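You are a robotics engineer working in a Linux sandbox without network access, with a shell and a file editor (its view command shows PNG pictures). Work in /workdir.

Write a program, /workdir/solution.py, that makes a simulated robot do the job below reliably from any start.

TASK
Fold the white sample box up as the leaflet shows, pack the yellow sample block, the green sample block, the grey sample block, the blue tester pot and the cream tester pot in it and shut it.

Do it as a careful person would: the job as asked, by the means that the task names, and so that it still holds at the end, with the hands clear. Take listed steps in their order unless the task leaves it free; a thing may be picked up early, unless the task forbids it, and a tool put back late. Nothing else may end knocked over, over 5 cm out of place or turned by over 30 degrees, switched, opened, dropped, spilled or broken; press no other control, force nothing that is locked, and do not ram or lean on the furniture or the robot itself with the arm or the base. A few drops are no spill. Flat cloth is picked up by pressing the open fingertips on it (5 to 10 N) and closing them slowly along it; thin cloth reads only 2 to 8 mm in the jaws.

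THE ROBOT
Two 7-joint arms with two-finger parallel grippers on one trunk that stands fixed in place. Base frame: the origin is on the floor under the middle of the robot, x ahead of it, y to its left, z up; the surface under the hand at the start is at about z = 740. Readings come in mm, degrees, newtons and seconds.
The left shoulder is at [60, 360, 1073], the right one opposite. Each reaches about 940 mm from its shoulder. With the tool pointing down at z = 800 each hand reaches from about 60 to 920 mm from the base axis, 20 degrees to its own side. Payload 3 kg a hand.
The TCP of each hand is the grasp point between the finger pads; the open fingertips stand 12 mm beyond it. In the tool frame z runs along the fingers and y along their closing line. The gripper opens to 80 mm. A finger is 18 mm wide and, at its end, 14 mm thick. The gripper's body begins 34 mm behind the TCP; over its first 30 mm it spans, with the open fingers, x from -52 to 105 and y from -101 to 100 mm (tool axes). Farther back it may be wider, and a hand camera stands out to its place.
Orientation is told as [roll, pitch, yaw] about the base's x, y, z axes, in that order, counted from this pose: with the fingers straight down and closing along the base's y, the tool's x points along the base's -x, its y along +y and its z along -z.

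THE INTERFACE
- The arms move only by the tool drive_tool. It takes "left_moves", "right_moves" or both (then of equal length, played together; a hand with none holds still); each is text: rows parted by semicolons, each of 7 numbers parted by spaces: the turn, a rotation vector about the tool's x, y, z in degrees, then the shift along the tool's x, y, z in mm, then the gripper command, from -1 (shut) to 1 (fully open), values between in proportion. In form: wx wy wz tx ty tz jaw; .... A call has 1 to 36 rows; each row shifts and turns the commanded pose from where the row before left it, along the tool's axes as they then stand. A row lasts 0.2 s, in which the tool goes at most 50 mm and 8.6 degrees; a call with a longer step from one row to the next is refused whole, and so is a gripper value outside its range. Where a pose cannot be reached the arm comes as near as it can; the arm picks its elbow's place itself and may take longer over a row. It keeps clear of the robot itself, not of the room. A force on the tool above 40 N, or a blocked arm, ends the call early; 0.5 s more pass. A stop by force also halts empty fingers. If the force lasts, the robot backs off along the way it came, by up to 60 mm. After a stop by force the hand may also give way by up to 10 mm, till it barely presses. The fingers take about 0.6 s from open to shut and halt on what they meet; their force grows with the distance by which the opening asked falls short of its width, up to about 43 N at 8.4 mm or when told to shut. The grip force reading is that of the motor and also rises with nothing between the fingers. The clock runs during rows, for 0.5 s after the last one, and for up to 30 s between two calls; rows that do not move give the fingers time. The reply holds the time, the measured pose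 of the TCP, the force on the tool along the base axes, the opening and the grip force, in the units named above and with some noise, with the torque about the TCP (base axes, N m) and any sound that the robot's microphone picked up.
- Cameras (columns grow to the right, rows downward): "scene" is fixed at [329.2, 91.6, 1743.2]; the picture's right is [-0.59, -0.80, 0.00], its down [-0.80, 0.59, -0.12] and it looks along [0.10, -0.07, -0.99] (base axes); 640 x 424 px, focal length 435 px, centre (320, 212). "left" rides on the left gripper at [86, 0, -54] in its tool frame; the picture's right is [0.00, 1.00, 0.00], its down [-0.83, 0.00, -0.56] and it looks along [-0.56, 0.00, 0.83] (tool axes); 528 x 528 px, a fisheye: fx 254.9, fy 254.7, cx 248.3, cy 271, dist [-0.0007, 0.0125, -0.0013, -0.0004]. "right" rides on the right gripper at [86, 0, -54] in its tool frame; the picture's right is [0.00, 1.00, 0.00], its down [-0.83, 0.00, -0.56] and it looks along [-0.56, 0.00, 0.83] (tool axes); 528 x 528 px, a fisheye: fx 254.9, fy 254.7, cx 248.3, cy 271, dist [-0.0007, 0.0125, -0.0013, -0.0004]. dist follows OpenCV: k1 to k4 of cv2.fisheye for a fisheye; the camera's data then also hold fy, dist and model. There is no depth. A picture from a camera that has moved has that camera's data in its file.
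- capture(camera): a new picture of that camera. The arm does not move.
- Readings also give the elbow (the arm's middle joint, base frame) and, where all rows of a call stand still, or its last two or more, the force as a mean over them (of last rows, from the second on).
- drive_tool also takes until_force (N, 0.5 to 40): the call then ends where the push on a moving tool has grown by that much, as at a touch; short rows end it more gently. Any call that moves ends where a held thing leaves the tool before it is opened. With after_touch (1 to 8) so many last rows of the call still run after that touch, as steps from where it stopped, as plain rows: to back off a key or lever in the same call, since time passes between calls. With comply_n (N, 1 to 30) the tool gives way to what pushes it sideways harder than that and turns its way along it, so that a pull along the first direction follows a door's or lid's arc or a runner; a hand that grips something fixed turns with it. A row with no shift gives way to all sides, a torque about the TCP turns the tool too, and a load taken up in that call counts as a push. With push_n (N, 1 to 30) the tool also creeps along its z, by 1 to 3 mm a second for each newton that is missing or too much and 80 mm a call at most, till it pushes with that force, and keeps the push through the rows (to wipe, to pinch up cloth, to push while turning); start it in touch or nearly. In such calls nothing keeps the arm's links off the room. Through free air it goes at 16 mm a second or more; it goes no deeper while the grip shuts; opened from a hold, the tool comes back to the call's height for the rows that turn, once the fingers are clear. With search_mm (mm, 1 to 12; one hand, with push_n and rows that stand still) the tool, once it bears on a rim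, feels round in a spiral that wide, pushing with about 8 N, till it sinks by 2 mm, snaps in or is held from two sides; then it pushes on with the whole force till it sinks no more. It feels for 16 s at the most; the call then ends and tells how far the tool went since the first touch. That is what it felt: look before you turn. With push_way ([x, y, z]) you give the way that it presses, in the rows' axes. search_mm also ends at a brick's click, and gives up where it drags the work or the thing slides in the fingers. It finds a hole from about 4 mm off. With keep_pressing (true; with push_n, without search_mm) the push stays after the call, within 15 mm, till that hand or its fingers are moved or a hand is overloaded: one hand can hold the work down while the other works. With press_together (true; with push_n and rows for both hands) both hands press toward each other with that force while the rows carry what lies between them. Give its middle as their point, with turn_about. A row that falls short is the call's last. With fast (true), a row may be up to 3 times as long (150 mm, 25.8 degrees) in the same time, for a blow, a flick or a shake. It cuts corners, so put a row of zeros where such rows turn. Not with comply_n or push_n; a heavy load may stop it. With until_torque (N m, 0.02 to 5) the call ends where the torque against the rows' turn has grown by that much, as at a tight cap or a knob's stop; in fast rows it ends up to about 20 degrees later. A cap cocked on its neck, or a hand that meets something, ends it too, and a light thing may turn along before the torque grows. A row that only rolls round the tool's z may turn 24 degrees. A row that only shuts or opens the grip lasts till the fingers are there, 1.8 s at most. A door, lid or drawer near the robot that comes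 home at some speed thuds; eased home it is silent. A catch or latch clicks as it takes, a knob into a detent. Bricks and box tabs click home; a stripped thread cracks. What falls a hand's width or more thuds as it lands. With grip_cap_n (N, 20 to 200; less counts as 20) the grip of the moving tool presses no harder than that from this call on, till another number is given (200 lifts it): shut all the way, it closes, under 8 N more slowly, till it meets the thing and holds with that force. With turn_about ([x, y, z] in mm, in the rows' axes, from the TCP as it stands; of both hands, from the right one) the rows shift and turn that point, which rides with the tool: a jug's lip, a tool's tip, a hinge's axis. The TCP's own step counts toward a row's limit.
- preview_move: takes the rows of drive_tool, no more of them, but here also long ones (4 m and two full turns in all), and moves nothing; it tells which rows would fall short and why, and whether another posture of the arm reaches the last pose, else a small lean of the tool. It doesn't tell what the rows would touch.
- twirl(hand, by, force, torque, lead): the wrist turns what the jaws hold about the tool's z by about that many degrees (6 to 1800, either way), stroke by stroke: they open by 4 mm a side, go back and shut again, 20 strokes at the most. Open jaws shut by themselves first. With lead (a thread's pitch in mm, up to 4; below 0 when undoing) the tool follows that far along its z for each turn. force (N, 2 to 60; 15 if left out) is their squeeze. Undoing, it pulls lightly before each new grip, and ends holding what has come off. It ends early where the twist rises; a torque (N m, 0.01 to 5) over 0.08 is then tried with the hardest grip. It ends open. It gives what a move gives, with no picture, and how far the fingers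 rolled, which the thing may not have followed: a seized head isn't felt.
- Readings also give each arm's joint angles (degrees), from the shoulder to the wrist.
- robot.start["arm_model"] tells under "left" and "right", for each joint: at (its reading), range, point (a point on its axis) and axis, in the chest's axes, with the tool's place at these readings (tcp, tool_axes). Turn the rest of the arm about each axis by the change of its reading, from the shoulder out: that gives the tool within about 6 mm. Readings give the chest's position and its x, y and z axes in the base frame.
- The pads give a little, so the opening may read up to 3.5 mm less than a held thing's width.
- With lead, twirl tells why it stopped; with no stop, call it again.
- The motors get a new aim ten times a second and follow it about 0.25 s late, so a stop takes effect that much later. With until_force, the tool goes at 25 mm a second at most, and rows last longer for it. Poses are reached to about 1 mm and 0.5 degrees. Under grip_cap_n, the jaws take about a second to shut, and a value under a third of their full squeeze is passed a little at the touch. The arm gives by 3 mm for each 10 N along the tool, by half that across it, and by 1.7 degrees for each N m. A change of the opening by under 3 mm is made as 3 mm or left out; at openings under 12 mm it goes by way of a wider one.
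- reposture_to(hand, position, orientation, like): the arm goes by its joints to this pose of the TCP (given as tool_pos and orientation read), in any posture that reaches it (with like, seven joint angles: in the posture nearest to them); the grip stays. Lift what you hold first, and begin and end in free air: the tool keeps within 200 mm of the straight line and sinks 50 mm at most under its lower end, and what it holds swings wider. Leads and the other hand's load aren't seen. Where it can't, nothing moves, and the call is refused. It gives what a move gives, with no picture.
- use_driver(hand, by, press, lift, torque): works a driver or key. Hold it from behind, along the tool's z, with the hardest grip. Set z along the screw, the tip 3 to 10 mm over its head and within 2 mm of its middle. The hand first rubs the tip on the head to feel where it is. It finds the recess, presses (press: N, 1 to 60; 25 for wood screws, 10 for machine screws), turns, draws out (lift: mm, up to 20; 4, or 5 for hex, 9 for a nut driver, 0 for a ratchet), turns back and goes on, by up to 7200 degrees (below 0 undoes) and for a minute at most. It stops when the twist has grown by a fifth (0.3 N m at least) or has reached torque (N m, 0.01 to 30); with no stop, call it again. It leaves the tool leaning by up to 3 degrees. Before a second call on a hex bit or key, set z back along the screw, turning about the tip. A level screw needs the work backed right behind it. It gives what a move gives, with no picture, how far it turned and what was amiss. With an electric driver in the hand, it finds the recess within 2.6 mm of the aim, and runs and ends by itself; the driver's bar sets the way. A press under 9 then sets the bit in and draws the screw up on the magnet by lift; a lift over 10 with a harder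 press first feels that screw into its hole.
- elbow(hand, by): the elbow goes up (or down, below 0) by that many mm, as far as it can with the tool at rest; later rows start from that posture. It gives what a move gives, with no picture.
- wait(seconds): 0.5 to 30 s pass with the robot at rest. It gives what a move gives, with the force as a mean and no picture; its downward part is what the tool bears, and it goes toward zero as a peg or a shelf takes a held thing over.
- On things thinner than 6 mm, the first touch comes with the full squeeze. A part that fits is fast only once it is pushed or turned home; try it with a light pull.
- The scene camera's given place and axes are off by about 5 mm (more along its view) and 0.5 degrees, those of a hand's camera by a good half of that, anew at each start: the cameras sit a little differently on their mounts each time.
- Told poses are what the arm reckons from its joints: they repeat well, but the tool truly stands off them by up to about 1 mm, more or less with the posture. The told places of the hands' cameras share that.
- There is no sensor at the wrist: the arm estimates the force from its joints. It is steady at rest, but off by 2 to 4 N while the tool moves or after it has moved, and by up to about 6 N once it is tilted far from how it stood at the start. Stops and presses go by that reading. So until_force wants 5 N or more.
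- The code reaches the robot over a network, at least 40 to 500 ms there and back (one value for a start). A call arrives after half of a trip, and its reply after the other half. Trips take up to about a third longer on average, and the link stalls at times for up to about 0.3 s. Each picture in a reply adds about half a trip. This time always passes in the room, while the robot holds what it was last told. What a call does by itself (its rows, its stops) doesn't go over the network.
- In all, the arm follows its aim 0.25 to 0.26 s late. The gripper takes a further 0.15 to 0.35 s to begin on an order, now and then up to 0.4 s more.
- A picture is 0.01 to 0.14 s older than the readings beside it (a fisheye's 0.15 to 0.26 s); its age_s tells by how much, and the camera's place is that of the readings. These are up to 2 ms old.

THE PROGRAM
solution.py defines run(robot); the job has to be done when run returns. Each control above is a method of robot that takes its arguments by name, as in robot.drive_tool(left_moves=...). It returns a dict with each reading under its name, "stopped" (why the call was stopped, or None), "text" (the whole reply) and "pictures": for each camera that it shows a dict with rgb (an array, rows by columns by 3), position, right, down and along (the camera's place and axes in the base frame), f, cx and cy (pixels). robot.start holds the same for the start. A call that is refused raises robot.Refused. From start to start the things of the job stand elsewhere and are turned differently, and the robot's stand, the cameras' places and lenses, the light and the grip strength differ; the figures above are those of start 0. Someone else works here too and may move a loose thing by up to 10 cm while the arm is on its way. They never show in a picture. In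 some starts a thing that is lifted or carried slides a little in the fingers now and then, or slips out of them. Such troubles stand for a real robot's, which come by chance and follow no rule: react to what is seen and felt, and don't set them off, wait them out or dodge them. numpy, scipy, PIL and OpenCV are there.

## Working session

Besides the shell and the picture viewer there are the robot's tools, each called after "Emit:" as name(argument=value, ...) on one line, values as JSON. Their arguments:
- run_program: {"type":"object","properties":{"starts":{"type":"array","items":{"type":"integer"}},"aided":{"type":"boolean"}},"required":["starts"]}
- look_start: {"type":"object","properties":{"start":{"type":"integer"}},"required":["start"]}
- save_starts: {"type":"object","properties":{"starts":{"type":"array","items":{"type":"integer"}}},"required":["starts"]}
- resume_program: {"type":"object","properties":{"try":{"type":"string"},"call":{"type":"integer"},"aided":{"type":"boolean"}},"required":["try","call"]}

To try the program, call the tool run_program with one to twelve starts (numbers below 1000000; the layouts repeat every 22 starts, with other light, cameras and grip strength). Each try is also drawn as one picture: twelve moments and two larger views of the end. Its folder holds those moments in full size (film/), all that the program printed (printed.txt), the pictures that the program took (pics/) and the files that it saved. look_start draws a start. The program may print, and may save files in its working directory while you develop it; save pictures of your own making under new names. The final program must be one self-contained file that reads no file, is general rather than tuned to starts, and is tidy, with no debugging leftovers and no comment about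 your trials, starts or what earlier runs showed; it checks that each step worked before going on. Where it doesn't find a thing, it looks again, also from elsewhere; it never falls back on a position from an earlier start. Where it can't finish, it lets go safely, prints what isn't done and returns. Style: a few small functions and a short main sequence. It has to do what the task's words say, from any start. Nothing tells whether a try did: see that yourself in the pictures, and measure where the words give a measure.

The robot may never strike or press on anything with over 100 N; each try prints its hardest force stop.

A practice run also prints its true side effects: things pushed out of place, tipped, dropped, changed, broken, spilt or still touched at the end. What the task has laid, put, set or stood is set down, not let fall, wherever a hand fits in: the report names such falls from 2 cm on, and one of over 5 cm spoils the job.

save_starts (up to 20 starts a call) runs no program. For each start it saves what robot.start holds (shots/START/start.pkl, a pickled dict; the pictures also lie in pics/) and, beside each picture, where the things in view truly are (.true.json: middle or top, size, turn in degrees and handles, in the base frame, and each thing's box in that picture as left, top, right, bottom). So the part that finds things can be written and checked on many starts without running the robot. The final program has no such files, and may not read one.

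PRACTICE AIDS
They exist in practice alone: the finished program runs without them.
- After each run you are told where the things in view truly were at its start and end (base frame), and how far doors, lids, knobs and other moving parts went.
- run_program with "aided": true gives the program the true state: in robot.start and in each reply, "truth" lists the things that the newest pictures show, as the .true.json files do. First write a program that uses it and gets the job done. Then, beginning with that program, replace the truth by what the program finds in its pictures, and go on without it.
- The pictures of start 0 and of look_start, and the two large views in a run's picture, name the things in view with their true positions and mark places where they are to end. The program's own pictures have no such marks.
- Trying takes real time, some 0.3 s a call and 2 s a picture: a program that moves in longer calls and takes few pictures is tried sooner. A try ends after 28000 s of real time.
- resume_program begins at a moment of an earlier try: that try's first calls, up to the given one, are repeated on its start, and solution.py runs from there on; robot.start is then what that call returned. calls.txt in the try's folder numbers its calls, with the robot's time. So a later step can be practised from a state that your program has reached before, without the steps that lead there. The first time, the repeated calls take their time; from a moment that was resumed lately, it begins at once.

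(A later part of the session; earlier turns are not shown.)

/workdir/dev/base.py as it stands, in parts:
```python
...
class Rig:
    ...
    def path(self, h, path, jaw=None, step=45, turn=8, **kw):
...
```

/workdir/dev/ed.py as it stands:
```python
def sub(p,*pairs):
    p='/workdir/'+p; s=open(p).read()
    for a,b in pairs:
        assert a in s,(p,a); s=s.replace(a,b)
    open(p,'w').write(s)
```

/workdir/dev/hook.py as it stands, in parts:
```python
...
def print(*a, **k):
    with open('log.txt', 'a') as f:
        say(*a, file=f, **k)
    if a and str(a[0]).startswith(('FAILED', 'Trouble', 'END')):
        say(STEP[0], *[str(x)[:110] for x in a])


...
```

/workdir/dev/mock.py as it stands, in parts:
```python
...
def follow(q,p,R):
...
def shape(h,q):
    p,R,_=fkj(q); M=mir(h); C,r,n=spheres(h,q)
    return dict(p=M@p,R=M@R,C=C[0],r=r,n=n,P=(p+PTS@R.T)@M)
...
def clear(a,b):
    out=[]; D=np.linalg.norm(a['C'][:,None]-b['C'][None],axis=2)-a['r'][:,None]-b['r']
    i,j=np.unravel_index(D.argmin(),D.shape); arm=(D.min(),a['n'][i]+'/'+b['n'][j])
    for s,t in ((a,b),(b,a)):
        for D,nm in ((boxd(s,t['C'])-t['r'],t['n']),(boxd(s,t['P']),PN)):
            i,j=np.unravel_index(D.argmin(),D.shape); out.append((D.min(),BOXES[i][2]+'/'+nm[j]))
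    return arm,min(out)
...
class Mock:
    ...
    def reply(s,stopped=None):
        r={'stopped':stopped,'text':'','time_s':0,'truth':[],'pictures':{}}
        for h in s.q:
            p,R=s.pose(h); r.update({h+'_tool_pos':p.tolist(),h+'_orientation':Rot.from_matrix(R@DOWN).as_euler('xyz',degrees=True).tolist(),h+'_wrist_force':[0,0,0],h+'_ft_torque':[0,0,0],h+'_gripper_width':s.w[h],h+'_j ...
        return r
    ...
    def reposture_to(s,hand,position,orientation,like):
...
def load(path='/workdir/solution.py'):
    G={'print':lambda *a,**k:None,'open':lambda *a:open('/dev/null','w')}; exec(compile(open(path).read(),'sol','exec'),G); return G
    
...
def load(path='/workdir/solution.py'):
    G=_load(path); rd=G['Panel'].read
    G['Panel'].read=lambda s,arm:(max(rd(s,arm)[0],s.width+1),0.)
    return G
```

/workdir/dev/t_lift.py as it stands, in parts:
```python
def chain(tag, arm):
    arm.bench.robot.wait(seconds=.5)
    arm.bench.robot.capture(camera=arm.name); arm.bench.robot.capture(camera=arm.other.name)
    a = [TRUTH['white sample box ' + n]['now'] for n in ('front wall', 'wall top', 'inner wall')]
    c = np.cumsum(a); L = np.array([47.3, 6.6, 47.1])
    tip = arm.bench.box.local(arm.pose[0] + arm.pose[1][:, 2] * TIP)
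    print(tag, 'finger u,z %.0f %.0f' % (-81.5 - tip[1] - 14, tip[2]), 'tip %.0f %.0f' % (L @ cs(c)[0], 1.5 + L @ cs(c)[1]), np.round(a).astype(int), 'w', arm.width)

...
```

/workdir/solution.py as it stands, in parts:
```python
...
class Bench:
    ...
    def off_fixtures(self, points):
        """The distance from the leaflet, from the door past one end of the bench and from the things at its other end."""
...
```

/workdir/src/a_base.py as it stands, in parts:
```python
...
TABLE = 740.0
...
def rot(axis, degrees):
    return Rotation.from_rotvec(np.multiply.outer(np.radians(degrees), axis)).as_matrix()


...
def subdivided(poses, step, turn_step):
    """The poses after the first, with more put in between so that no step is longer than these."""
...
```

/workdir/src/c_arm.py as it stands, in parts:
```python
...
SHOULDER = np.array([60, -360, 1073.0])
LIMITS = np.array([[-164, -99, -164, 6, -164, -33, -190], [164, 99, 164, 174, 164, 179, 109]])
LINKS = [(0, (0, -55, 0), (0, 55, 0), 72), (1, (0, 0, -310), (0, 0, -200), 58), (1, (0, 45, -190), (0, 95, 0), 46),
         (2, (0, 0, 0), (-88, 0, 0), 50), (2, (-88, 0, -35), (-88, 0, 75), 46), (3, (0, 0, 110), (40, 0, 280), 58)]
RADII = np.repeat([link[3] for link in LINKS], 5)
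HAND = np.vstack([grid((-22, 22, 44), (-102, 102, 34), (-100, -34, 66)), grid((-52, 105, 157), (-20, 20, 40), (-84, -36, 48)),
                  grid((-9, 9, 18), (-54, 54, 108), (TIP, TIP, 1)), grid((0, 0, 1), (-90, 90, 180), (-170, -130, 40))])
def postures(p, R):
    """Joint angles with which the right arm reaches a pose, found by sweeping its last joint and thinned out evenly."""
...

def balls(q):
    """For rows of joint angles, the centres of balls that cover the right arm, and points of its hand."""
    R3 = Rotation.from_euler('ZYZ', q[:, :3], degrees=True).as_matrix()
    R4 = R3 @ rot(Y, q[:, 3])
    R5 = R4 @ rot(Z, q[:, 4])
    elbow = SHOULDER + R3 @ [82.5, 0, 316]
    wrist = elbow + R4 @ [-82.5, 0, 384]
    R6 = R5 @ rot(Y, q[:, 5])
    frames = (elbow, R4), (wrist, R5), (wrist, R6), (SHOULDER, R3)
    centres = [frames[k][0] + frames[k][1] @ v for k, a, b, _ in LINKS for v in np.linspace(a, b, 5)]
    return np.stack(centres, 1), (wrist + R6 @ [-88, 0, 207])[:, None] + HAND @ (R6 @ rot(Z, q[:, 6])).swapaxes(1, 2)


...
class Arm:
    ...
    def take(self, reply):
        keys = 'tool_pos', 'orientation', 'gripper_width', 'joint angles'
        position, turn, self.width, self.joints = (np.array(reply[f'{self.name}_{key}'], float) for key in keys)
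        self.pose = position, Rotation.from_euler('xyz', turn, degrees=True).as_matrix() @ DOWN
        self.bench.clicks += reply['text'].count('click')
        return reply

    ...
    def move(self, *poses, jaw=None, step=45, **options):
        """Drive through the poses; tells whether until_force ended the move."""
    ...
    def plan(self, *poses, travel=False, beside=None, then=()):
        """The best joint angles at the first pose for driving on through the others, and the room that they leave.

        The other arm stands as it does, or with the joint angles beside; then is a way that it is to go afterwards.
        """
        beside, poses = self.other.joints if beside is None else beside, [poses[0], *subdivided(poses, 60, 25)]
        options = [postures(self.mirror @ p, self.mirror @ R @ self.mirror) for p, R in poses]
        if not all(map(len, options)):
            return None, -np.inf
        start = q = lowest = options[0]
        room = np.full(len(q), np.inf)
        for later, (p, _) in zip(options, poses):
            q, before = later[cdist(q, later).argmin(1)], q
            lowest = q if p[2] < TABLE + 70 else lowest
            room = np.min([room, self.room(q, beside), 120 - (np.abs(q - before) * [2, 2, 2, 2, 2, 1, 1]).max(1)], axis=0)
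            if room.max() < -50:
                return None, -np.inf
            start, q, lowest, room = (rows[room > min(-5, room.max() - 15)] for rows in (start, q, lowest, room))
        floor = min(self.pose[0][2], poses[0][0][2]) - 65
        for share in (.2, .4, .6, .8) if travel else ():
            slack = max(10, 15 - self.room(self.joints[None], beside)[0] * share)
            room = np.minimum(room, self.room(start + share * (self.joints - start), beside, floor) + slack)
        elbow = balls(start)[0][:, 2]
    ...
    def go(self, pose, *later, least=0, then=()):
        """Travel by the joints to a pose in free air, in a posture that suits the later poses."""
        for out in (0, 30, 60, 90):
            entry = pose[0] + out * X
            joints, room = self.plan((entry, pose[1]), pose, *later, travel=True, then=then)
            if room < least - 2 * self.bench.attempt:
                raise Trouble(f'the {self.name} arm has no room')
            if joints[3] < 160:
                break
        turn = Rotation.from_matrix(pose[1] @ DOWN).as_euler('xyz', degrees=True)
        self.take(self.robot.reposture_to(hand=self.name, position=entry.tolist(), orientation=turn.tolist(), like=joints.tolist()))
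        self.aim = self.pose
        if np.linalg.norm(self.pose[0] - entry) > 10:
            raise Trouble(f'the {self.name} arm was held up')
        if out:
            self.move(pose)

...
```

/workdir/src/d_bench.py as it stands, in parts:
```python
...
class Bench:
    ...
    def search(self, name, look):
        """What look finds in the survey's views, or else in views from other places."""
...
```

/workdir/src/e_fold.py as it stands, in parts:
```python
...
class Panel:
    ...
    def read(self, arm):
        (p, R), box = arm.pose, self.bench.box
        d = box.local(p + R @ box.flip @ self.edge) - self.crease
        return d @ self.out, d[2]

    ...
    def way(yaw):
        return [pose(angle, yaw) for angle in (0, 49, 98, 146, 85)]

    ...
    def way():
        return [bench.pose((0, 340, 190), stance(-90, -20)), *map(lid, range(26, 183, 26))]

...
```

```bash
cd /workdir && ls /tmp/dry*.txt | wc -l; grep -h "^ROOM" /tmp/dry*.txt | awk '$5<-5' | cut -c1-150 | sort | uniq | head -40; echo; grep -h '^   [0-9]' /tmp/dry*.txt | grep -E "(arm|hand|door|leaf|barrel) -[0-9]{2}" | cut -c1-120 | sort | uniq -c | sort -rn | head -30; sed -n 1,21p dev/mock.py | cut -c1-200
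```

```text
67
ROOM 1 fold_side left -11 ball0 rest pred 19 [101, 41, -83, 126, 49, 60, -32] [104, 1, -79, 138, 1, 42, -148]
ROOM 1 fold_side left -16 ball0 rest pred 11 [100, 36, -81, 126, 45, 57, -31] [87, 0, -62, 138, 0, 42, -146]
ROOM 1 fold_side left -17 ball0 rest pred 31 [100, 34, -81, 127, 42, 55, -27] [81, 0, -55, 138, 0, 42, -146]
ROOM 12 set_upright right -25 ball0 carry_tray pred 31 [-32, 59, 82, 108, -80, 110, -28] [-66, 81, 75, 120, -89, 72, -45]
ROOM 12 set_upright right -27 ball0 carry_tray pred 37 [-33, 58, 81, 108, -82, 108, -31] [-65, 81, 75, 117, -88, 72, -49]
ROOM 13 pack left -72 ball0 put pred 13 [115, 22, -119, 151, 28, 44, -24] [128, -49, -113, 132, -67, 49, -115]
ROOM 2 fold_side left -22 ball0 rest pred 32 [97, 11, -85, 137, 16, 43, -37] [68, -8, -62, 143, -10, 41, -73]
ROOM 2 fold_side left -72 ball0 rest pred 16 [103, 20, -80, 134, 41, 45, 93] [78, -17, -65, 145, -14, 53, 33]

      1    2 fold_side/take | hand -11 cam/l6@rr223;
      1    2 fold_side/take | hand -10 body/grip@rr260;
      1    2 fold_side/take | arm -66 upper/l7@rr226; hand -49 grip/upper@rr226; lim 3 r1@rr210;
      1    2 fold_side/rest | door -58 l@ld210;
      1    2 fold_side/rest | arm -85 elbow/l6@rr398; hand -30 block/upper@rr398; door 0 r@rr398;
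      1    14 pack/take | arm -13 plate/l7@rr434; hand 5 body/plate@rr553;
      1    13 pack/take | door -33 l@ld19; leaf -7 lplate@ld23;
      1    13 pack/rest | door -60 l@ld150;
      1    13 pack/put | door -60 l@ld89; leaf -4 lplate@ld43;
      1    13 pack/let_go | door -60 l@ld96;
      1    12 set_upright/rest | hand -39 cam/l7@rr180;
"""Kinematic stand-in for the robot: follows rows by pseudo-inverse, records clearances."""
import os, sys, inspect, numpy as np
sys.path[:0]=['/workdir/dev']
from scipy.spatial.transform import Rotation as Rot
from ik import frames, postures, spheres, LIM, mir
DOWN=np.diag([-1.,1,-1])
BOXES=[((-24,-102,-100),(24,102,-34),'body'),((-52,-16,-86),(-22,16,-44),'block'),((22,-22,-80),(105,22,-34),'cam'),((-30,-90,-175),(30,0,-120),'grip')]
def boxpts(lo,hi,s=22):
    ax=[np.linspace(a,b,max(2,int((b-a)/s)+2)) for a,b in zip(lo,hi)]
    P=np.stack(np.meshgrid(*ax),-1).reshape(-1,3); return P[((P==lo)|(P==hi)).sum(1)>=2]
PTS=[boxpts(np.array(a),np.array(b)) for a,b,_ in BOXES]; PN=sum([[n]*len(p) for p,(_,_,n) in zip(PTS,BOXES)],[]); PTS=np.vstack(PTS)
def rx(a,k):
    c,s=np.cos(np.radians(a)),np.sin(np.radians(a))
    return np.array([[c,0,s],[0,1,0],[-s,0,c]]) if k==1 else np.array([[c,-s,0],[s,c,0],[0,0,1]])
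OFF=[(0,0,0),(0,0,0),(0,0,0),(82.5,0,316),(-82.5,0,384),(0,0,0),(-88,0,0)]
def fkj(q):
    R=np.eye(3); p=np.array([60,-360,1073.]); A=[];O=[]
    for i,k in enumerate((2,1,2,1,2,1,2)):
        p=p+R@OFF[i]; A.append(R[:,k]); O.append(p); R=R@rx(q[i],k)
    p=p+R[:,2]*207; A=np.array(A)
    return p,R,np.vstack([np.cross(A,p-np.array(O)).T/1000,A.T])
```

```bash
cd /workdir && cp -r src bak/src_ctx15a && python3 - <<'E'
import sys; sys.path.insert(0,'dev')
from ed import sub
sub('src/c_arm.py',
('''LINKS = [(0, (0, -55, 0), (0, 55, 0), 72), (1, (0, 0, -310), (0, 0, -200), 58), (1, (0, 45, -190), (0, 95, 0), 46),
         (2, (0, 0, 0), (-88, 0, 0), 50), (2, (-88, 0, -35), (-88, 0, 75), 46), (3, (0, 0, 110), (40, 0, 280), 58)]
''','''JOINTS = [(Z, SHOULDER), (Y, 0 * Z), (Z, 0 * Z), (Y, (82.5, 0, 316)), (Z, (-82.5, 0, 384)), (Y, 0 * Z), (Z, (-88, 0, 207))]
LINKS = [(3, (0, -55, 0), (0, 55, 0), 72), (4, (0, 0, -310), (0, 0, -200), 58), (4, (0, 45, -190), (0, 95, 0), 46),
         (5, (0, 0, 0), (-88, 0, 0), 50), (5, (-88, 0, -35), (-88, 0, 75), 46), (2, (0, 0, 110), (40, 0, 280), 58)]
'''),
('''def balls(q):
    """For rows of joint angles, the centres of balls that cover the right arm, and points of its hand."""
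    R3 = Rotation.from_euler('ZYZ', q[:, :3], degrees=True).as_matrix()
    R4 = R3 @ rot(Y, q[:, 3])
    R5 = R4 @ rot(Z, q[:, 4])
    elbow = SHOULDER + R3 @ [82.5, 0, 316]
    wrist = elbow + R4 @ [-82.5, 0, 384]
    R6 = R5 @ rot(Y, q[:, 5])
    frames = (elbow, R4), (wrist, R5), (wrist, R6), (SHOULDER, R3)
    centres = [frames[k][0] + frames[k][1] @ v for k, a, b, _ in LINKS for v in np.linspace(a, b, 5)]
    return np.stack(centres, 1), (wrist + R6 @ [-88, 0, 207])[:, None] + HAND @ (R6 @ rot(Z, q[:, 6])).swapaxes(1, 2)
''','''def chain(q):
    """For rows of joint angles, the poses of the right arm's links; the last is that of the tool."""
    poses = [(0 * q[:, :3], np.eye(3))]
    for (axis, offset), angles in zip(JOINTS, q.T):
        p, R = poses[-1]
        poses.append((p + R @ offset, R @ rot(axis, angles)))
    return poses[1:]


def driven(q, start, end):
    """Rows of joint angles after the tool is driven from pose to pose, with the least motion of the joints."""
    for p, R in subdivided([start, end, end], 20, 8.4):
        links = chain(q)
        tcp, turn = links[-1]
        axes = np.stack([link[1] @ axis for link, (axis, _) in zip(links, JOINTS)], 1)
        levers = np.stack([tcp - link[0] for link in links], 1)
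        rates = np.dstack([np.cross(axes, levers) / 1000, axes])
        error = np.hstack([(p - tcp) / 1000, np.cross(turn, R, axis=-2).sum(2) / 2])
        q = q + np.degrees(rates @ np.linalg.solve(rates.swapaxes(1, 2) @ rates + 1e-6 * np.eye(6), error[..., None]))[..., 0]
    return q


def balls(q):
    """For rows of joint angles, the centres of balls that cover the right arm, and points of its hand."""
    links = chain(q)
    centres = [links[k][0] + links[k][1] @ v for k, a, b, _ in LINKS for v in np.linspace(a, b, 5)]
    return np.stack(centres, 1), links[-1][0][:, None] + HAND @ links[-1][1].swapaxes(1, 2)
'''),
('''        options = [postures(self.mirror @ p, self.mirror @ R @ self.mirror) for p, R in poses]
        if not all(map(len, options)):
            return None, -np.inf
        start = q = lowest = options[0]
        room = np.full(len(q), np.inf)
        for later, (p, _) in zip(options, poses):
            q, before = later[cdist(q, later).argmin(1)], q
            lowest = q if p[2] < TABLE + 70 else lowest
''','''        own = [(self.mirror @ p, self.mirror @ R @ self.mirror) for p, R in poses]
        start = q = lowest = postures(*own[0])
        if not len(q):
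            return None, -np.inf
        room = np.full(len(q), np.inf)
        for last, pose in zip([own[0], *own], own):
            q, before = driven(q, last, pose), q
            lowest = q if pose[0][2] < TABLE + 70 else lowest
'''))
E
cat > /tmp/t1.py <<'E'
import sys,glob,time; sys.path[:0]=['/workdir','/workdir/dev']
import numpy as np, mock
def build(d):
    G={}; exec(compile(''.join(open(f).read() for f in sorted(glob.glob(d+'/[a-e]_*.py'))),'sol','exec'),G); return G
A,B=build('bak/src_ctx15a'),build('src')
p0=np.array([600,-100,950.]); R0=B['stance'](30,10)@B['DOWN']; q=B['postures'](p0,R0); print(q.shape)
print([np.abs(a-b).max() for a,b in zip(A['balls'](q),B['balls'](q))])
e=(p0+[30,20,-45],B['rot'](B['Z'],25)@R0)
t=time.time(); q2=B['driven'](q,(p0,R0),e); print('driven',time.time()-t)
t=time.time(); B['driven'](q[:30],(p0,R0),e); print('driven30',time.time()-t)
t=time.time(); B['postures'](*e); print('postures',time.time()-t)
t=time.time(); B['balls'](q); print('balls',time.time()-t);t=time.time(); A['balls'](q); print('balls',time.time()-t)
print(np.abs(B['chain'](q2)[-1][0]-e[0]).max(1).round(2)[::20])
ok=np.where((q>B['LIMITS'][0]).all(1)&(q<B['LIMITS'][1]).all(1))[0]
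for k in ok[::12]:
    x=q[k]
    for pp,RR in B['subdivided']([(p0,R0),e],10,4): x,_=mock.follow(x,pp,RR)
    print(np.abs(x-q2[k]).max().round(2),end=' ')
E
OMP_NUM_THREADS=1 python3 /tmp/t1.py
```

```text
(356, 7)
[np.float64(5.684341886080801e-13), np.float64(5.684341886080801e-13)]
driven 0.0059812068939208984
driven30 0.0016489028930664062
postures 0.0017282962799072266
balls 0.0018298625946044922
balls 0.002159595489501953
[5.4  4.56 0.   0.   0.   4.07 0.   0.   0.   5.8  4.24 0.   0.   0.
 3.76 0.   0.   0.  ]
0.05 0.19 0.2 0.03 0.06 0.02 0.15 0.18 0.08 0.02 
```

```bash
cd /workdir && rm /tmp/dry*.txt; time ./dn 0 3 12 5 20 1 13; W=200 ./ds 0 3 12 5 20 1 13; grep -h "^ROOM" /tmp/dry*.txt | awk '$5<-3' | cut -c1-150;  grep -H '^   [0-9]' /tmp/dry*.txt | grep -E "(arm|hand|door|leaf|barrel) -[0-9]" | cut -c6-140
```

```text
Still running in the background as job /tmp/bash_jobs.1000/0c5d55837f90 (pid 8443).
```

```bash
cd /tmp/bash_jobs.1000/0c5d55837f90; cat stdout stderr
```

```text
12 12 ok {shift: 9, slide: 8, c: 3}  
34 12 ok {shift: 9, slide: 7, c: 3}  
56 12 ok {shift: 9, slide: 8, c: 3}  
78 12 ok {shift: 12, slide: 8, c: 3}  
5 5 ok {shift: 9, slide: 10, c: 3}  
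27 5 ok {shift: 9, slide: 13, c: 4}  
49 5 ok {shift: 10, slide: 11, c: 3}  
71 5 ok {shift: 12, slide: 14, c: 3}  
20 20 ok {shift: 7, slide: 7, c: 3}  
42 20 ok {shift: 25, slide: 8, c: 3}  
64 20 ok {shift: 7, slide: 8, c: 3}  
86 20 ok {shift: 7, slide: 7, c: 3}  
1 1 ok {shift: 7, slide: 7, c: 3} [1: right arm has no room] 
23 1 ok {shift: 11, slide: 7, c: 3} [1: right arm has no room]  
45 1 ok {shift: 9, slide: 10, c: 3} [1:e left arm has no room]  
67 1 ok {shift: 8, slide: 10, c: 3} [1: right arm has no room]  
13 13 ok {shift: 8, slide: 7, c: 3}  
35 13 ok {shift: 7, slide: 7, c: 3}  
57 13 ok {shift: 9, slide: 7, c: 3}  
79 13 ok {shift: 7, slide: 7, c: 3}  
dry12.txt:   15 pack/take | arm -8 plate/l7@rr373;
dry27.txt:   1 fold_side/fold_side | door -16 l@ld176;
dry27.txt:   2 fold_side/let_go | door -14 l@ld129;
dry27.txt:   2 fold_side/rest | door -16 l@ld169;
dry34.txt:   0 get_ready/rest | door -1 l@lr376;
dry34.txt:   17 pack/take | arm -1 plate/l7@rr372;

real	16m2.832s
user	31m12.519s
sys	0m13.461s
```

```bash
cd /workdir && export OMP_NUM_THREADS=1; (B=1 Q=1 LAST=2 python3 dev/dry2.py 27 > /tmp/o27.txt 2>&1 &) ; V=1 LOG=1 python3 dev/dry2.py 42 > /tmp/o42.txt 2>&1; grep -v "^      q" /tmp/o42.txt | cut -c1-130 | head -70; grep -B3 -A1 "  B " /tmp/o27.txt | cut -c1-170 | head -30
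```

```text
  1:(264,-26)30/3 3s
  2:(154,-27)23/1 1s
  2 fold_side grey  right 0 [ 530. -107.   30.] -> [ 520. -280.  760.]
  2 fold_side yello left 90 [534. 154.  64.] -> [ 504. -197.  760.]
  2 fold_side cream left 0 [ 534.  237. -179.] -> [621. 326. 760.]
  STUCK blue  [505.  32.  67.] 348 [(0, -26, [-22, -22]), (90, 8, [4, 3]), (180, -26, [-22, -22]), (270, -23, [-23, -23])]
  STUCK blue  [505.  32.  67.] 348 [(0, -26, [-22, -22]), (90, 8, [4, 3]), (180, -26, [-22, -22]), (270, -23, [-23, -23])]
  2:(154,-27)23/1 1s
  3:(184,-7)30/1 1s
  STUCK blue  [505.  32.  67.] 416 [(0, -26, [-22, -22]), (90, 8, [4, 3]), (180, -26, [-22, -22]), (270, -23, [-23, -23])]
  STUCK blue  [505.  32.  67.] 416 [(0, -26, [-22, -22]), (90, 8, [4, 3]), (180, -26, [-22, -22]), (270, -23, [-23, -23])]
  3:(184,-7)30/1 0s
  4:(184,-7)30/1 1s
  STUCK blue  [505.  32.  67.] 416 [(0, -26, [-22, -22]), (90, 8, [4, 3]), (180, -26, [-22, -22]), (270, -23, [-23, -23])]
  STUCK blue  [505.  32.  67.] 416 [(0, -26, [-22, -22]), (90, 8, [4, 3]), (180, -26, [-22, -22]), (270, -23, [-23, -23])]
  4:(184,-7)30/1 1s
  4:(184,-7)30/1 1s
  STUCK blue  [505.  32.  67.] 416 [(0, -26, [-22, -22]), (90, 8, [4, 3]), (180, -26, [-22, -22]), (270, -23, [-23, -23])]
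  STUCK blue  [505.  32.  67.] 416 [(0, -26, [-22, -22]), (90, 8, [4, 3]), (180, -26, [-22, -22]), (270, -23, [-23, -23])]
  4:(184,-7)30/1 1s
  5:(184,-7)41/1 0s
  STUCK blue  [505.  32.  67.] 416 [(0, -26, [-22, -22]), (90, 8, [4, 3]), (180, -26, [-22, -22]), (270, -23, [-23, -23])]
  STUCK blue  [505.  32.  67.] 416 [(0, -26, [-22, -22]), (90, 8, [4, 3]), (180, -26, [-22, -22]), (270, -23, [-23, -23])]
  5:(184,-7)41/1 1s
  6:(184,-7)19/1 1s
  STUCK blue  [505.  32.  67.] 314 [(0, -26, [-22, -22]), (90, 8, [4, 3]), (180, -26, [-22, -22]), (270, -23, [-23, -23])]
  6 fold_ear cream left 0 [621. 326. 183.] -> [461. 402. 760.]
  STUCK blue  [505.  32.  67.] 307 [(0, -26, [-22, -22]), (90, 8, [4, 3]), (180, -26, [-22, -22]), (270, -23, [-23, -23])]
  STUCK blue  [505.  32.  67.] 422 [(0, -26, [-22, -22]), (90, 8, [4, 3]), (180, -26, [-22, -22]), (270, -23, [-23, -23])]
  6:(184,-7)19/1 1s
  8:(189,-132)20/7 9s
  9:(189,-172)33/1 0s
  STUCK blue  [505.  32.  67.] 493 [(0, -22, [-22, -22]), (90, -3, [4, 3]), (180, -22, [-22, -22]), (270, -23, [-23, -23])]
  STUCK blue  [505.  32.  67.] 557 [(0, -22, [-22, -22]), (90, -3, [4, 3]), (180, -22, [-22, -22]), (270, -23, [-23, -23])]
  9:(189,-172)33/1 0s
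  10:(254,-171)22/3 1s
  STUCK blue  [505.  32.  67.] 566 [(0, -22, [-22, -22]), (90, 11, [4, 3]), (180, -22, [-22, -22]), (270, -23, [-23, -23])]
  STUCK blue  [505.  32.  67.] 568 [(0, -22, [-22, -22]), (90, 11, [4, 3]), (180, -22, [-22, -22]), (270, -23, [-23, -23])]
  10:(254,-171)22/3 1s
  11:(154,-172)26/1 0s
  11 fold_wing blue  left 90 [505.  32.  67.] -> [498. 188. 760.]
  11:(154,-172)26/1 0s
  12:(194,-172)38/1 0s
  13:(249,-122)40/1 0s
  13 pack yello right 180 [ 504. -197.  183.] -> [ 665. -139.  763.]
  14:(249,-122)37/1 0s
  14 pack green left 180 [569. 380. 166.] -> [ 514. -160.  760.]
  14:(249,-122)37/1 0s
  14 pack green right 180 [ 514. -160.  183.] -> [ 713. -137.  763.]
  15:(249,-122)38/1 0s
  15 pack grey  right 0 [ 520. -280.  183.] -> [ 761. -134.  763.]
  16:(249,-122)32/1 0s
  16 pack blue  left 90 [496. 188.  93.] -> [ 518. -232.  760.]
  16:(249,-122)32/1 0s
  16 pack blue  right 240 [ 518. -232.  183.] -> [681. -83. 763.]
  17:(249,-122)36/1 0s
  17 pack cream left 345 [461. 402. 273.] -> [544. 202. 760.]
  17:(249,-122)36/1 0s
  17 pack cream right 0 [ 544.  202. -162.] -> [741. -76. 763.]
  18:(189,-122)35/1 0s
1:(264,-26)30/3 2:(154,-27)23/1 2:(154,-27)23/1 3:(184,-7)30/1 3:(184,-7)30/1 4:(184,-7)30/1 4:(184,-7)30/1 [4:noise] 4:(184,-7)30
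RESULT 42 20 side 1 leaf [447, 149, 93.0] ok {'shift': 25, 'slide': 8, 'carry_tray': 3}
   6 fold_ear/put | leaf 9 ll6@ld19;
   18 shut/rest | side 3 r@rd126;
  Q 1 fold_side/slide l [734 177 950] [  7  34  10  89  -7  58 -71]
  Q 1 fold_side/rest l [ 690  246 1130] [ 0 15 12 90 -3 75 12]
  Q 1 fold_side/fold_side l [797 140 950] [-20  72  74  62 -63  82 -47]
  B 1 fold_side/fold_side l [777. 124. 956.] [-18  65  67  65 -56  81 -40] [ 370. -379. 1175.] -2 327 body/plate
  B 1 fold_side/fold_side l [797. 140. 950.] [-20  72  74  62 -63  82 -47] [ 376. -390. 1150.] -15 351 body/plate
  B 1 fold_side/fold_side l [797. 137. 917.] [-20  74  72  63 -64  79 -46] [ 379. -391. 1137.] -16 351 body/plate
  B 1 fold_side/fold_side l [797. 134. 884.] [-19  76  71  63 -65  77 -46] [ 381. -390. 1122.] -15 354 body/plate
  B 1 fold_side/fold_side l [797. 131. 851.] [-18  79  69  62 -66  74 -46] [ 384. -387. 1106.] -13 358 body/plate
  B 1 fold_side/fold_side l [798. 127. 807.] [-17  82  67  60 -68  71 -46] [ 386. -378. 1084.] -7 368 body/plate
  Q 1 fold_side/fold_up r [641 -18 950] [-28  57  71  97 -44  61 -42]
  Q 2 fold_side/rest r [ 690 -354 1130] [-60  39  82  91 -39  84  24]
  B 2 fold_side/let_go l [798. 125. 777.] [-15  85  66  58 -69  69 -47] [ 386. -371. 1067.] -1 376 body/plate
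  B 2 fold_side/let_go l [798. 127. 800.] [-16  83  67  60 -68  71 -47] [ 386. -377. 1080.] -6 370 body/plate
  B 2 fold_side/let_go l [798. 129. 823.] [-18  81  68  61 -67  72 -46] [ 385. -382. 1093.] -10 364 body/plate
  B 2 fold_side/let_go l [797. 131. 847.] [-18  79  69  62 -66  74 -46] [ 384. -386. 1104.] -13 359 body/plate
  B 2 fold_side/let_go l [797. 133. 870.] [-19  77  70  63 -66  75 -46] [ 382. -389. 1116.] -15 355 body/plate
  B 2 fold_side/rest l [797. 135. 890.] [-19  76  71  63 -65  77 -46] [ 381. -391. 1125.] -16 353 body/plate
  B 2 fold_side/rest l [797. 136. 910.] [-20  74  72  63 -64  78 -46] [ 379. -391. 1134.] -16 352 body/plate
  B 2 fold_side/rest l [797. 138. 930.] [-20  73  73  63 -63  80 -47] [ 378. -391. 1142.] -16 351 body/plate
  B 2 fold_side/rest l [796. 140. 950.] [-20  72  74  62 -63  82 -47] [ 376. -391. 1151.] -15 351 body/plate
  Q 2 fold_side/rest l [ 690  246 1130] [ 0 15 12 90 -3 75 12]
  B 2 fold_side/rest l [777. 124. 956.] [-18  65  67  65 -56  81 -40] [ 370. -379. 1175.] -2 327 body/plate
  Q 2 fold_side/take l [604  24 950] [  31   27    0   97    6   64 -152]
```

```bash
cd /workdir && grep ROOM /tmp/dry27.txt /tmp/o27.txt | cut -c1-170; grep -n "def spheres" -A16 dev/ik.py | cut -c1-200
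```

```text
/tmp/dry27.txt:ROOM 10 fold_wing right 5 ball4 fold_wing pred 7 [-2, 78, 80, 43, -75, 92, -56] [1, 94, 74, 38, -80, 77, -58]
36:def spheres(h, q, n=6):
37-    F = frames(q); P = []; r = []; nm = []
38-    for k, a, b, rad, name in CAPS:
39-        for v in np.linspace(a, b, n):
40-            P.append(F[k][0] + F[k][1] @ v); r.append(rad); nm.append(name)
41-    return np.stack(P, 1) @ mir(h), np.array(r), nm
```

```bash
cd /workdir && grep -n "CAPS" -A4 dev/ik.py | head -12 | cut -c1-260; cat > /tmp/t2.py <<'E'
import sys,glob,time; sys.path[:0]=['/workdir','/workdir/dev']
import numpy as np, mock, st
G=st.build(); q=np.array([-19,76,71,63,-65,77,-46.])
s=mock.shape('left',q); P=s['C']; d=np.hypot(np.maximum(0,492-P[:,1]),np.maximum(0,np.abs(P[:,0]+90-407)-22))-s['r']; k=d.argmin(); print(d[k],s['n'][k],P[k],s['r'][k])
b=G['balls'](q[None])[0][0]*[1,-1,1]; print(b[:5].round(),b[-5:].round())
E
python3 /tmp/t2.py
```

```text
34:CAPS = [(0, (0, 0, 0), (0, 0, 250), 65, 'upper'), (1, (0, -55, 0), (0, 55, 0), 60, 'elbow'), (2, (0, 0, -310), (0, 0, -200), 58, 'fore'),
35-        (2, (0, 45, -190), (0, 85, 0), 46, 'plate'), (3, (0, -5, 0), (-88, 0, 0), 50, 'l6'), (3, (-88, 0, -35), (-88, 0, 75), 46, 'l7')]
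36-def spheres(h, q, n=6):
37-    F = frames(q); P = []; r = []; nm = []
38:    for k, a, b, rad, name in CAPS:
39-        for v in np.linspace(a, b, n):
40-            P.append(F[k][0] + F[k][1] @ v); r.append(rad); nm.append(name)
41-    return np.stack(P, 1) @ mir(h), np.array(r), nm
-11.675050576778432 upper [ 289.35815825  438.97434722 1133.4804739 ] 65
[[ 388.  409. 1073.]
 [ 384.  399. 1098.]
 [ 381.  388. 1123.]
 [ 378.  378. 1149.]
 [ 375.  367. 1174.]] [[ 161.  395. 1100.]
 [ 204.  399. 1107.]
 [ 247.  404. 1114.]
 [ 289.  409. 1121.]
 [ 332.  414. 1128.]]
```

```bash
cd /workdir && sed -n 1034p runs/096_start1046/solution.py; grep -E "^(74[5-9]|7[56][0-9]|77[0-3]|80[89]|81[0-3]|85[5-8]) " runs/096_start1046/replies.txt | cut -c1-230; cat > /tmp/t2.py <<'E'
import sys,glob,time; sys.path[:0]=['/workdir','/workdir/dev']
import numpy as np, mock, st
G,b=st.load('096_start1046',11); print(b.leaflet.numbers,b.end)
for q,o in (([7,47,29,76,-14,51,-48],[-37,60,54,111,-68,50,-41]),([8,42,28,85,-9,48,-49],[-36,60,54,111,-68,50,-41]),([24,72,12,55,0,45,-51],[-37,59,54,112,-67,48,-47])):
    q=np.array(q,float); a=b.arms[0]; l=G['balls'](q[None])[0]@a.mirror; d=(b.off_fixtures(l)-G['RADII'])[0]
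    print(q,a.room(q[None],np.array(o,float)).round(),d.round().reshape(-1,5).min(1),l[0,d.argmin()].round())
    s=mock.shape('left',q); P=s['C']; d=np.hypot(np.maximum(0,392-P[:,1]),np.maximum(0,np.abs(P[:,0]-263)-22))-s['r']; k=d.argmin(); print('  mock',d[k].round(),s['n'][k],P[k].round(), mock.clear(s,mock.shape('right',np.array(o,float))))
E
python3 /tmp/t2.py
```

```text
    arm.move(way[0])
745 fold_wing:1222 F(-10.4 146.0 3.2) w69.7 f[-1 1 2] stopped in row 5 (right hand): the force on the tool changed by as much as was asked; the commanded pose now lies on the row's line, as far along as the tool got
746 fold_wing:1222 F(-10.3 146.0 2.8) w69.7 f[-10 -4 30] 
747 settle:298 F(-10.3 146.1 2.8) w69.7 f[-10 -4 30] 
748 go:417 F(-10.1 147.9 3.1) w69.7 f[-1 0 3] B(125.1 299.9 196.0) w25.5 f[1 -1 0] stopped (left hand): the arm was blocked (upper arm on something outside); the commanded pose is now the measured one
749 approach:427 F(-10.1 148.0 3.2) w69.7 f[-2 2 3] B(130.3 272.0 98.2) w0.0 f[-1 -1 -1] 
750 scoop:1005 F(-9.9 148.6 2.9) w69.7 f[-1 2 2] B(136.5 247.6 65.0) w0.0 f[0 -2 0] 
751 scoop:1006 F(-9.6 148.1 2.8) w69.4 f[-1 2 3] B(135.1 246.8 62.5) w0.0 f[-1 -2 -1] 
752 scoop:1007 F(-9.6 147.8 3.0) w69.7 f[-1 2 3] B(135.4 246.3 8.1) w0.0 f[-2 0 -1] 
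753 scoop:1008 F(-9.6 147.8 3.0) w69.7 f[0 2 3] B(135.4 246.8 4.7) w0.0 f[-4 2 7] 
754 scoop:1011 F(-9.7 147.2 3.0) w69.4 f[-2 0 4] B(126.8 247.8 4.8) w0.0 f[3 2 -1] 
755 scoop:1011 F(-9.5 147.2 3.0) w69.7 f[-1 0 4] B(123.1 248.3 4.8) w0.0 f[3 3 1] 
756 scoop:1011 F(-9.6 147.1 3.0) w69.4 f[-2 0 4] B(119.5 248.0 4.8) w0.0 f[4 4 0] 
757 scoop:1015 F(-9.5 147.4 3.0) w69.4 f[-1 0 4] B(136.9 247.6 7.4) w0.0 f[-1 0 -1] 
758 settle:298 F(-9.5 147.4 3.0) w69.4 f[-1 0 4] B(136.5 247.5 6.7) w0.0 f[-1 1 -1] 
759 overbend:1034 F(-10.0 148.1 3.0) w69.4 f[-1 0 4] B(136.4 247.6 6.3) w0.0 f[-2 -1 -1] 
760 overbend:1035 F(-10.0 148.2 3.0) w69.4 f[0 0 3] B(64.1 247.7 15.6) w0.0 f[-1 -2 -1] 
761 settle:298 F(-10.0 148.2 3.0) w69.4 f[0 0 4] B(64.0 247.5 15.8) w0.0 f[-1 -2 -1] 
762 overbend:1037 F(-10.0 148.3 3.0) w69.4 f[-1 0 4] B(105.5 247.4 56.0) w0.0 f[0 0 -2] 
763 stands:1043 F(-10.4 147.9 2.9) w69.7 f[-1 0 4] B(78.5 256.7 57.2) w0.0 f[1 -1 -2] 
764 stands:1044 F(-10.4 147.9 2.9) w69.7 f[-1 0 4] B(78.8 256.6 56.9) w44.5 f[0 -1 -2] 
765 stands:1045 F(-10.4 147.9 2.9) w69.7 f[-1 0 5] B(79.1 256.0 27.6) w44.5 f[-2 -1 -1] 
766 stands:1047 F(-10.4 147.9 2.9) w69.7 f[-1 0 4] B(78.8 255.9 26.8) w0.0 f[-2 -1 -1] 
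767 stands:1049 F(-10.4 147.9 2.9) w69.7 f[-1 0 4] B(78.7 255.9 26.9) w25.8 f[-2 -1 -1] 
768 stands:1050 F(-10.3 147.9 2.9) w69.7 f[-1 0 4] B(79.0 256.3 56.0) w25.8 f[-1 0 -2] 
769 settle:298 F(-10.3 147.9 2.9) w69.7 f[-1 1 4] B(79.1 255.8 56.3) w25.8 f[-2 0 -2] 
770 rise:349 F(-10.3 147.9 2.9) w69.7 f[0 0 3] B(79.2 273.0 118.2) w25.8 f[-1 -1 -3] 
771 settle:298 F(-10.3 147.9 2.9) w69.7 f[-1 1 4] B(79.2 272.7 118.6) w25.8 f[0 -1 -2] 
772 rise:349 F(-9.6 149.4 3.0) w69.7 f[0 2 1] B(76.1 287.8 191.7) w25.8 f[0 -2 -1] stopped in row 4 (left hand): the arm was blocked; the commanded pose is now the measured one
773 rise:351 F(-9.5 149.3 3.0) w69.7 f[0 1 1] B(79.5 293.6 198.8) w25.8 f[1 -1 -2] 
808 scoop:1011 F(-9.8 148.2 2.7) w70.0 f[-6 -1 28] B(129.9 246.5 4.5) w0.0 f[10 0 1] 
809 scoop:1026 F(-10.1 148.6 2.5) w70.0 f[-7 0 28] B(119.0 248.1 30.0) w0.0 f[7 1 0] 
810 scoop:1027 F(-10.1 148.6 2.5) w70.0 f[-6 0 28] B(137.9 245.7 34.5) w0.0 f[0 -2 1] 
811 settle:298 F(-10.1 148.6 2.5) w70.0 f[-6 0 27] B(137.9 245.7 34.6) w0.0 f[0 -2 1] 
812 overbend:1034 F(-10.0 148.1 2.8) w69.4 f[0 1 1] B(138.0 245.8 3.8) w0.0 f[0 -1 1] stopped in row 1 (left hand): the force on the tool passed its limit at 40 N (the readings are from after the stop); the commanded pose is now t
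813 settle:298 F(-10.1 148.0 2.8) w69.4 f[0 1 0] B(137.1 246.1 3.9) w0.3 f[-1 0 2] 
855 scoop:1027 F(-10.6 146.8 2.6) w70.0 f[-8 -1 28] B(136.8 245.9 34.3) w0.0 f[-2 -2 0] 
856 settle:298 F(-10.6 146.8 2.6) w70.0 f[-8 -1 28] B(136.9 245.7 34.7) w0.0 f[-2 -2 0] 
857 overbend:1034 F(-11.0 146.9 3.0) w69.4 f[1 1 0] B(137.2 247.0 4.2) w0.0 f[-2 -2 0] stopped in row 1 (left hand): the force on the tool passed its limit at 40 N (the readings are from after the stop); the commanded pose is now 
858 settle:298 F(-11.0 146.7 3.0) w69.7 f[1 2 1] B(137.1 247.1 4.2) w0.3 f[0 -2 0] 
[446.56  -0.69  98.34] 344.0
[  7.  47.  29.  76. -14.  51. -48.] [13.] [ 22. 148. 223. 309. 351.  13.] [ 212.  332. 1193.]
  mock -11.0 upper [ 241.  338. 1243.] ((np.float64(153.4805438397458), 'l7/l7'), (np.float64(101.22095892636963), 'body/l6'))
[  8.  42.  28.  85.  -9.  48. -49.] [13.] [ 13. 143. 206. 276. 313.  15.] [ 343.  330. 1242.]
  mock -8.0 upper [ 226.  337. 1259.] ((np.float64(120.16876034616351), 'l7/l7'), (np.float64(82.50747009081186), 'body/l6'))
[ 24.  72.  12.  55.   0.  45. -51.] [22.] [ 22. 131. 155. 220. 263.  52.] [ 338.  188. 1099.]
  mock 38.0 upper [ 190.  302. 1119.] ((np.float64(45.97138386794717), 'plate/l6'), (np.float64(39.19119845177976), 'body/block'))
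```

```bash
cd /workdir && python3 - <<'E'
import sys; sys.path.insert(0,'dev')
from ed import sub
sub('src/c_arm.py',
("(2, (0, 0, 110), (40, 0, 280), 58)","(2, (0, 0, 110), (8, 0, 250), 58)"),
("""        self.take(self.robot.reposture_to(hand=self.name, position=entry.tolist(), orientation=turn.tolist(), like=joints.tolist()))
        self.aim = self.pose
        if np.linalg.norm(self.pose[0] - entry) > 10:""",
"""        reply = self.take(self.robot.reposture_to(hand=self.name, position=entry.tolist(), orientation=turn.tolist(), like=joints.tolist()))
        self.aim = self.pose
        if reply['stopped'] or np.linalg.norm(self.pose[0] - entry) > 10:"""))
sub('src/e_fold.py',("    arm.move(way[0])\n","    arm.move(way[0], step=10)\n"))
sub('dev/ik.py',("(0, 0, 250), 65, 'upper'","(0, 0, 250), 56, 'upper'"))
E
python3 /tmp/t2.py; grep -h '!!' runs/09[1-6]*/log.txt | grep -o "\['[a-z_]*:[0-9]*', '[a-z_]*:[0-9]*'\] stopped[^[]*" | sed -E "s/:[0-9]+//g; s/in row [0-9]+ //; s/\((left|right) hand\)//" | cut -c1-90 | sort | uniq -c | sort -rn
```

```text
[446.56  -0.69  98.34] 344.0
[  7.  47.  29.  76. -14.  51. -48.] [3.] [ 22. 148. 223. 309. 351.   3.] [ 246.  333. 1238.]
  mock -2.0 upper [ 241.  338. 1243.] ((np.float64(153.4805438397458), 'l7/l7'), (np.float64(101.22095892636963), 'body/l6'))
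[  8.  42.  28.  85.  -9.  48. -49.] [4.] [ 13. 143. 206. 276. 313.   4.] [ 230.  332. 1254.]
  mock 1.0 upper [ 226.  337. 1259.] ((np.float64(120.16876034616351), 'l7/l7'), (np.float64(82.50747009081186), 'body/l6'))
[ 24.  72.  12.  55.   0.  45. -51.] [22.] [ 22. 131. 155. 220. 263.  53.] [ 338.  188. 1099.]
  mock 47.0 upper [ 190.  302. 1119.] ((np.float64(45.97138386794717), 'plate/l6'), (np.float64(39.19119845177976), 'body/block'))
     10 ['take', 'g'] stopped : the force on the tool passed its limit  
      6 ['approach', 'g'] stopped : the force on the tool passed its limit  
      5 ['put', 'g'] stopped : the held thing left the tool; the comman 
      4 ['roll_front', 'g'] stopped : the held thing left the tool; the comma 
      4 ['rise', 'g'] stopped : the arm was blocked; the commanded pose  
      4 ['rise', 'g'] stopped : the arm was blocked (forearm on somethin 
      3 ['press', 'g'] stopped : the force on the tool passed its limit a 
      3 ['overbend', 'g'] stopped : the force on the tool passed its limit a 
      2 ['roll_front', 'g'] stopped : the held thing left the tool; the comman 
      2 ['put', 'g'] stopped : the held thing left the tool; the comma 
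      2 ['put', 'g'] stopped : the held thing left the tool; the comm 
      2 ['overbend', 'g'] stopped : the force on the tool passed its limit  
      2 ['grip', 'g'] stopped : the force on the tool passed its limit  
      1 ['take', 'g'] stopped : the arm was blocked; the commanded pose  
      1 ['take', 'g'] stopped : the arm was blocked; the commanded pose 
      1 ['slide', 'g'] stopped : the arm was blocked (upper arm on somet 
      1 ['shut', 'g'] stopped : the force on the tool passed its limit  
      1 ['scoop', 'g'] stopped : the force on the tool passed its limit  
      1 ['scoop', 'g'] stopped : the force on the tool passed its limit 
      1 ['rise', 'g'] stopped : the force on the tool passed its limit  
      1 ['put', 'g'] stopped : the force on the tool passed its limit  
      1 ['press_tabs', 'g'] stopped : the force on the tool passed its limit a 
      1 ['grip', 'g'] stopped : the held thing left the tool; the comma 
      1 ['grip', 'g'] stopped : the force on the tool passed its limit a 
      1 ['fold_up', 'approach'] stopped : the arm was blocked (upper arm on something outsi 
      1 ['confirm', 'look'] stopped : the force on the tool passed its limit at 40 N ( 
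```

```bash
cd /workdir && cat > /tmp/t3.py <<'E'
import sys,glob,re,json; sys.path[:0]=['/workdir','/workdir/dev']
import numpy as np, mock, st
for f in sorted(glob.glob('runs/09[1-6]*/log.txt')):
    run=f.split('/')[1]; L=[l for l in open(f)]; step=0; G=None
    for l in L:
        if l.startswith('=='): step=int(l.split()[1])
        if '!!' in l and ('blocked' in l or 'its limit' in l) and not (run=='096_start1046' and step>12):
            if G is None: G,b=st.load(run,2)
            qs=[np.array(json.loads(x),float) for x in re.findall(r'\[-?\d+(?:, -?\d+){6}\]',l)]; k=int('right hand' in l); a=b.arms[k]; q=qs[k]
            l_,h=[x@a.mirror for x in G['balls'](q[None])]; d=(b.off_fixtures(l_)-G['RADII'])[0]
            print(run[:3],run[9:],step,re.search(r"\['(\w+:\d+)",l)[1],a.name[0],'blocked' if 'blocked' in l else 'force',(re.search(r'blocked \((\w+ ?\w*)',l) or ['',''])[1],q.astype(int),'room',round(a.room(q[None],qs[1-k])[0]),d.round().reshape(-1,5).min(1).astype(int),'hand',round(b.off_fixtures(h).min()))
E
python3 /tmp/t3.py
```

```text
091 10 9 overbend:994 r force  [-47  54  58 140 -84  35 -10] room 43 [468 354 373 278 250 584] hand 160
091 20 17 take:683 l blocked  [ -19   26   15  133  -17   24 -185] room 11 [ 11  99  95 110 156 109] hand 108
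091 3 18 shut:1211 l force  [ -42   29   57  151   32    6 -108] room 14 [353 241 207 158 117 231] hand 105
092 1002 2 rise:349 l blocked  [  90   -7  -72  143  -14   40 -145] room -68 [-68 -10  75 135 171  36] hand 128
092 1002 2 rise:351 l blocked forearm on [  91   -6  -73  144  -11   39 -147] room -63 [-63  -5  79 128 164  40] hand 120
092 1002 2 rise:349 l blocked forearm on [  90   -7  -73  144  -12   39 -147] room -69 [-69 -13  71 131 168  36] hand 124
092 1002 2 rise:351 l blocked forearm on [  90   -7  -72  143  -13   40 -146] room -68 [-68 -10  75 135 171  36] hand 128
092 1002 2 rise:349 l blocked  [  90   -7  -71  143  -14   41 -145] room -67 [-67  -7  79 133 166  36] hand 123
092 1002 2 rise:351 l blocked  [  89   -8  -70  143  -15   41 -145] room -72 [-72 -12  75 134 168  32] hand 125
092 1002 2 rise:349 l blocked forearm on [  83   -7  -64  143  -13   41 -146] room -64 [-64  -7  79 134 170  38] hand 126
092 1002 7 press_tabs:1120 l force  [ 25  47   8  90  -5  41 -48] room 49 [ 52 150 142 193 226  49] hand 136
092 1002 10 scoop:984 r force  [-22  71  53  83 -62  58 -50] room 37 [ 79 117 127 218 251  88] hand 161
092 1003 11 overbend:992 l force  [ 10  70  26  61 -15  46 -59] room 31 [ 34 146 180 252 298  47] hand 209
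092 1005 9 overbend:993 r force  [-48  68  63 124 -82  49 -22] room 57 [520 391 388 280 250 641] hand 160
092 1007 7 press:1117 l force  [ -26   50   50  123  -66   41 -104] room 49 [251 179 210 227 227 206] hand 135
092 1013 7 press:1117 l force  [  10   52   17   90  -20   40 -149] room 48 [116 137 147 197 237  78] hand 195
092 1017 8 slide:881 l blocked upper arm [ 30  74   4  44  -5  62 -48] room 0 [  0  58  89 186 217  48] hand 128
095 1016 18 rise:349 r force  [ -49   29   64  157   33    3 -111] room 11 [531 451 362 290 264 646] hand 175
095 1018 10 scoop:975 r force  [-29  50  48 130 -54  25 -37] room 33 [604 521 500 378 354 722] hand 268
095 1039 2 grip:327 r force  [-16  64  50  98 -58  48 -40] room 33 [ 49  60  33  93 114  59] hand 24
096 1046 11 fold_up:1058 l blocked upper arm [  7  47  29  76 -14  51 -48] room 3 [ 22 148 223 309 351   3] hand 263
096 1046 11 rise:349 l blocked  [  8  42  28  85  -9  48 -49] room 4 [ 13 143 206 276 313   4] hand 223
096 1046 11 overbend:1034 l force  [ 24  72  12  55   0  45 -51] room 22 [ 22 131 155 220 263  53] hand 172
096 1046 11 overbend:1034 l force  [ 22  72  15  54  -3  46 -52] room 25 [ 25 137 163 232 274  46] hand 184
096 1054 2 grip:327 r force  [-25  61  53 109 -65  45 -32] room 51 [ 67  64  60 129 142  63] hand 53
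096 1057 2 grip:327 l force  [  9  41  18 114 -17  26 -59] room 34 [129 110  68 107 146  93] hand 58
096 1057 14 take:695 r blocked  [-38  17  29 153 -33  14 119] room -30 [269 130  55  -4   1 115] hand -40
096 1057 15 put:710 r force  [ -5  13   5 165 -25   2 120] room -34 [284 119  41  37 -34 117] hand -43
096 1061 7 press:341 l force  [  6  53  25  85 -24  45 -43] room 53 [ 71 138 131 188 216  84] hand 126
```

```bash
cd /workdir; rm /tmp/dry*.txt; ./dn 0 2 12; ./dn 0 1 5 20 1 13;  W=200 ./ds 0 2 12; W=200 ./ds 0 1 5 20 1 13; grep -H "^ROOM" /tmp/dry*.txt | awk '$5<3' | cut -c6-150;  grep -H '^   [0-9]' /tmp/dry*.txt | grep -E "(arm|hand|door|leaf|barrel) -[0-9]" | cut -c6-140
```

```text
Still running in the background as job /tmp/bash_jobs.1000/50474241abb1 (pid 8926).
```

```bash
cd /tmp/bash_jobs.1000/50474241abb1; cat stdout stderr
```

```text
12 12 ok {shift: 9, slide: 8, c: 3}  
34 12 ok {shift: 9, slide: 7, c: 3}  
56 12 ok {shift: 9, slide: 8, c: 3}  
5 5 ok {shift: 9, slide: 10, c: 3}  
27 5 TROUBLE 17 pack the cream tester pot cannot be carried to the box {shift: 36, slide: 12, c: 3} [17: be carried to the box] [17: be carried to the box] [17: be carried to the box] [17: be carried 
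20 20 ok {shift: 7, slide: 7, c: 3}  
42 20 ok {shift: 25, slide: 8, c: 3}  
1 1 ok {shift: 7, slide: 7, c: 3} [1: right arm has no room] 
23 1 ok {shift: 11, slide: 7, c: 3} [1: right arm has no room]  
13 13 ok {shift: 8, slide: 7, c: 3}  
35 13 ok {shift: 7, slide: 7, c: 3}  
dry12.txt:   15 pack/take | arm -8 plate/l7@rr373;
dry34.txt:   0 get_ready/rest | door -1 l@lr376;
dry34.txt:   17 pack/take | arm -1 plate/l7@rr372;
```

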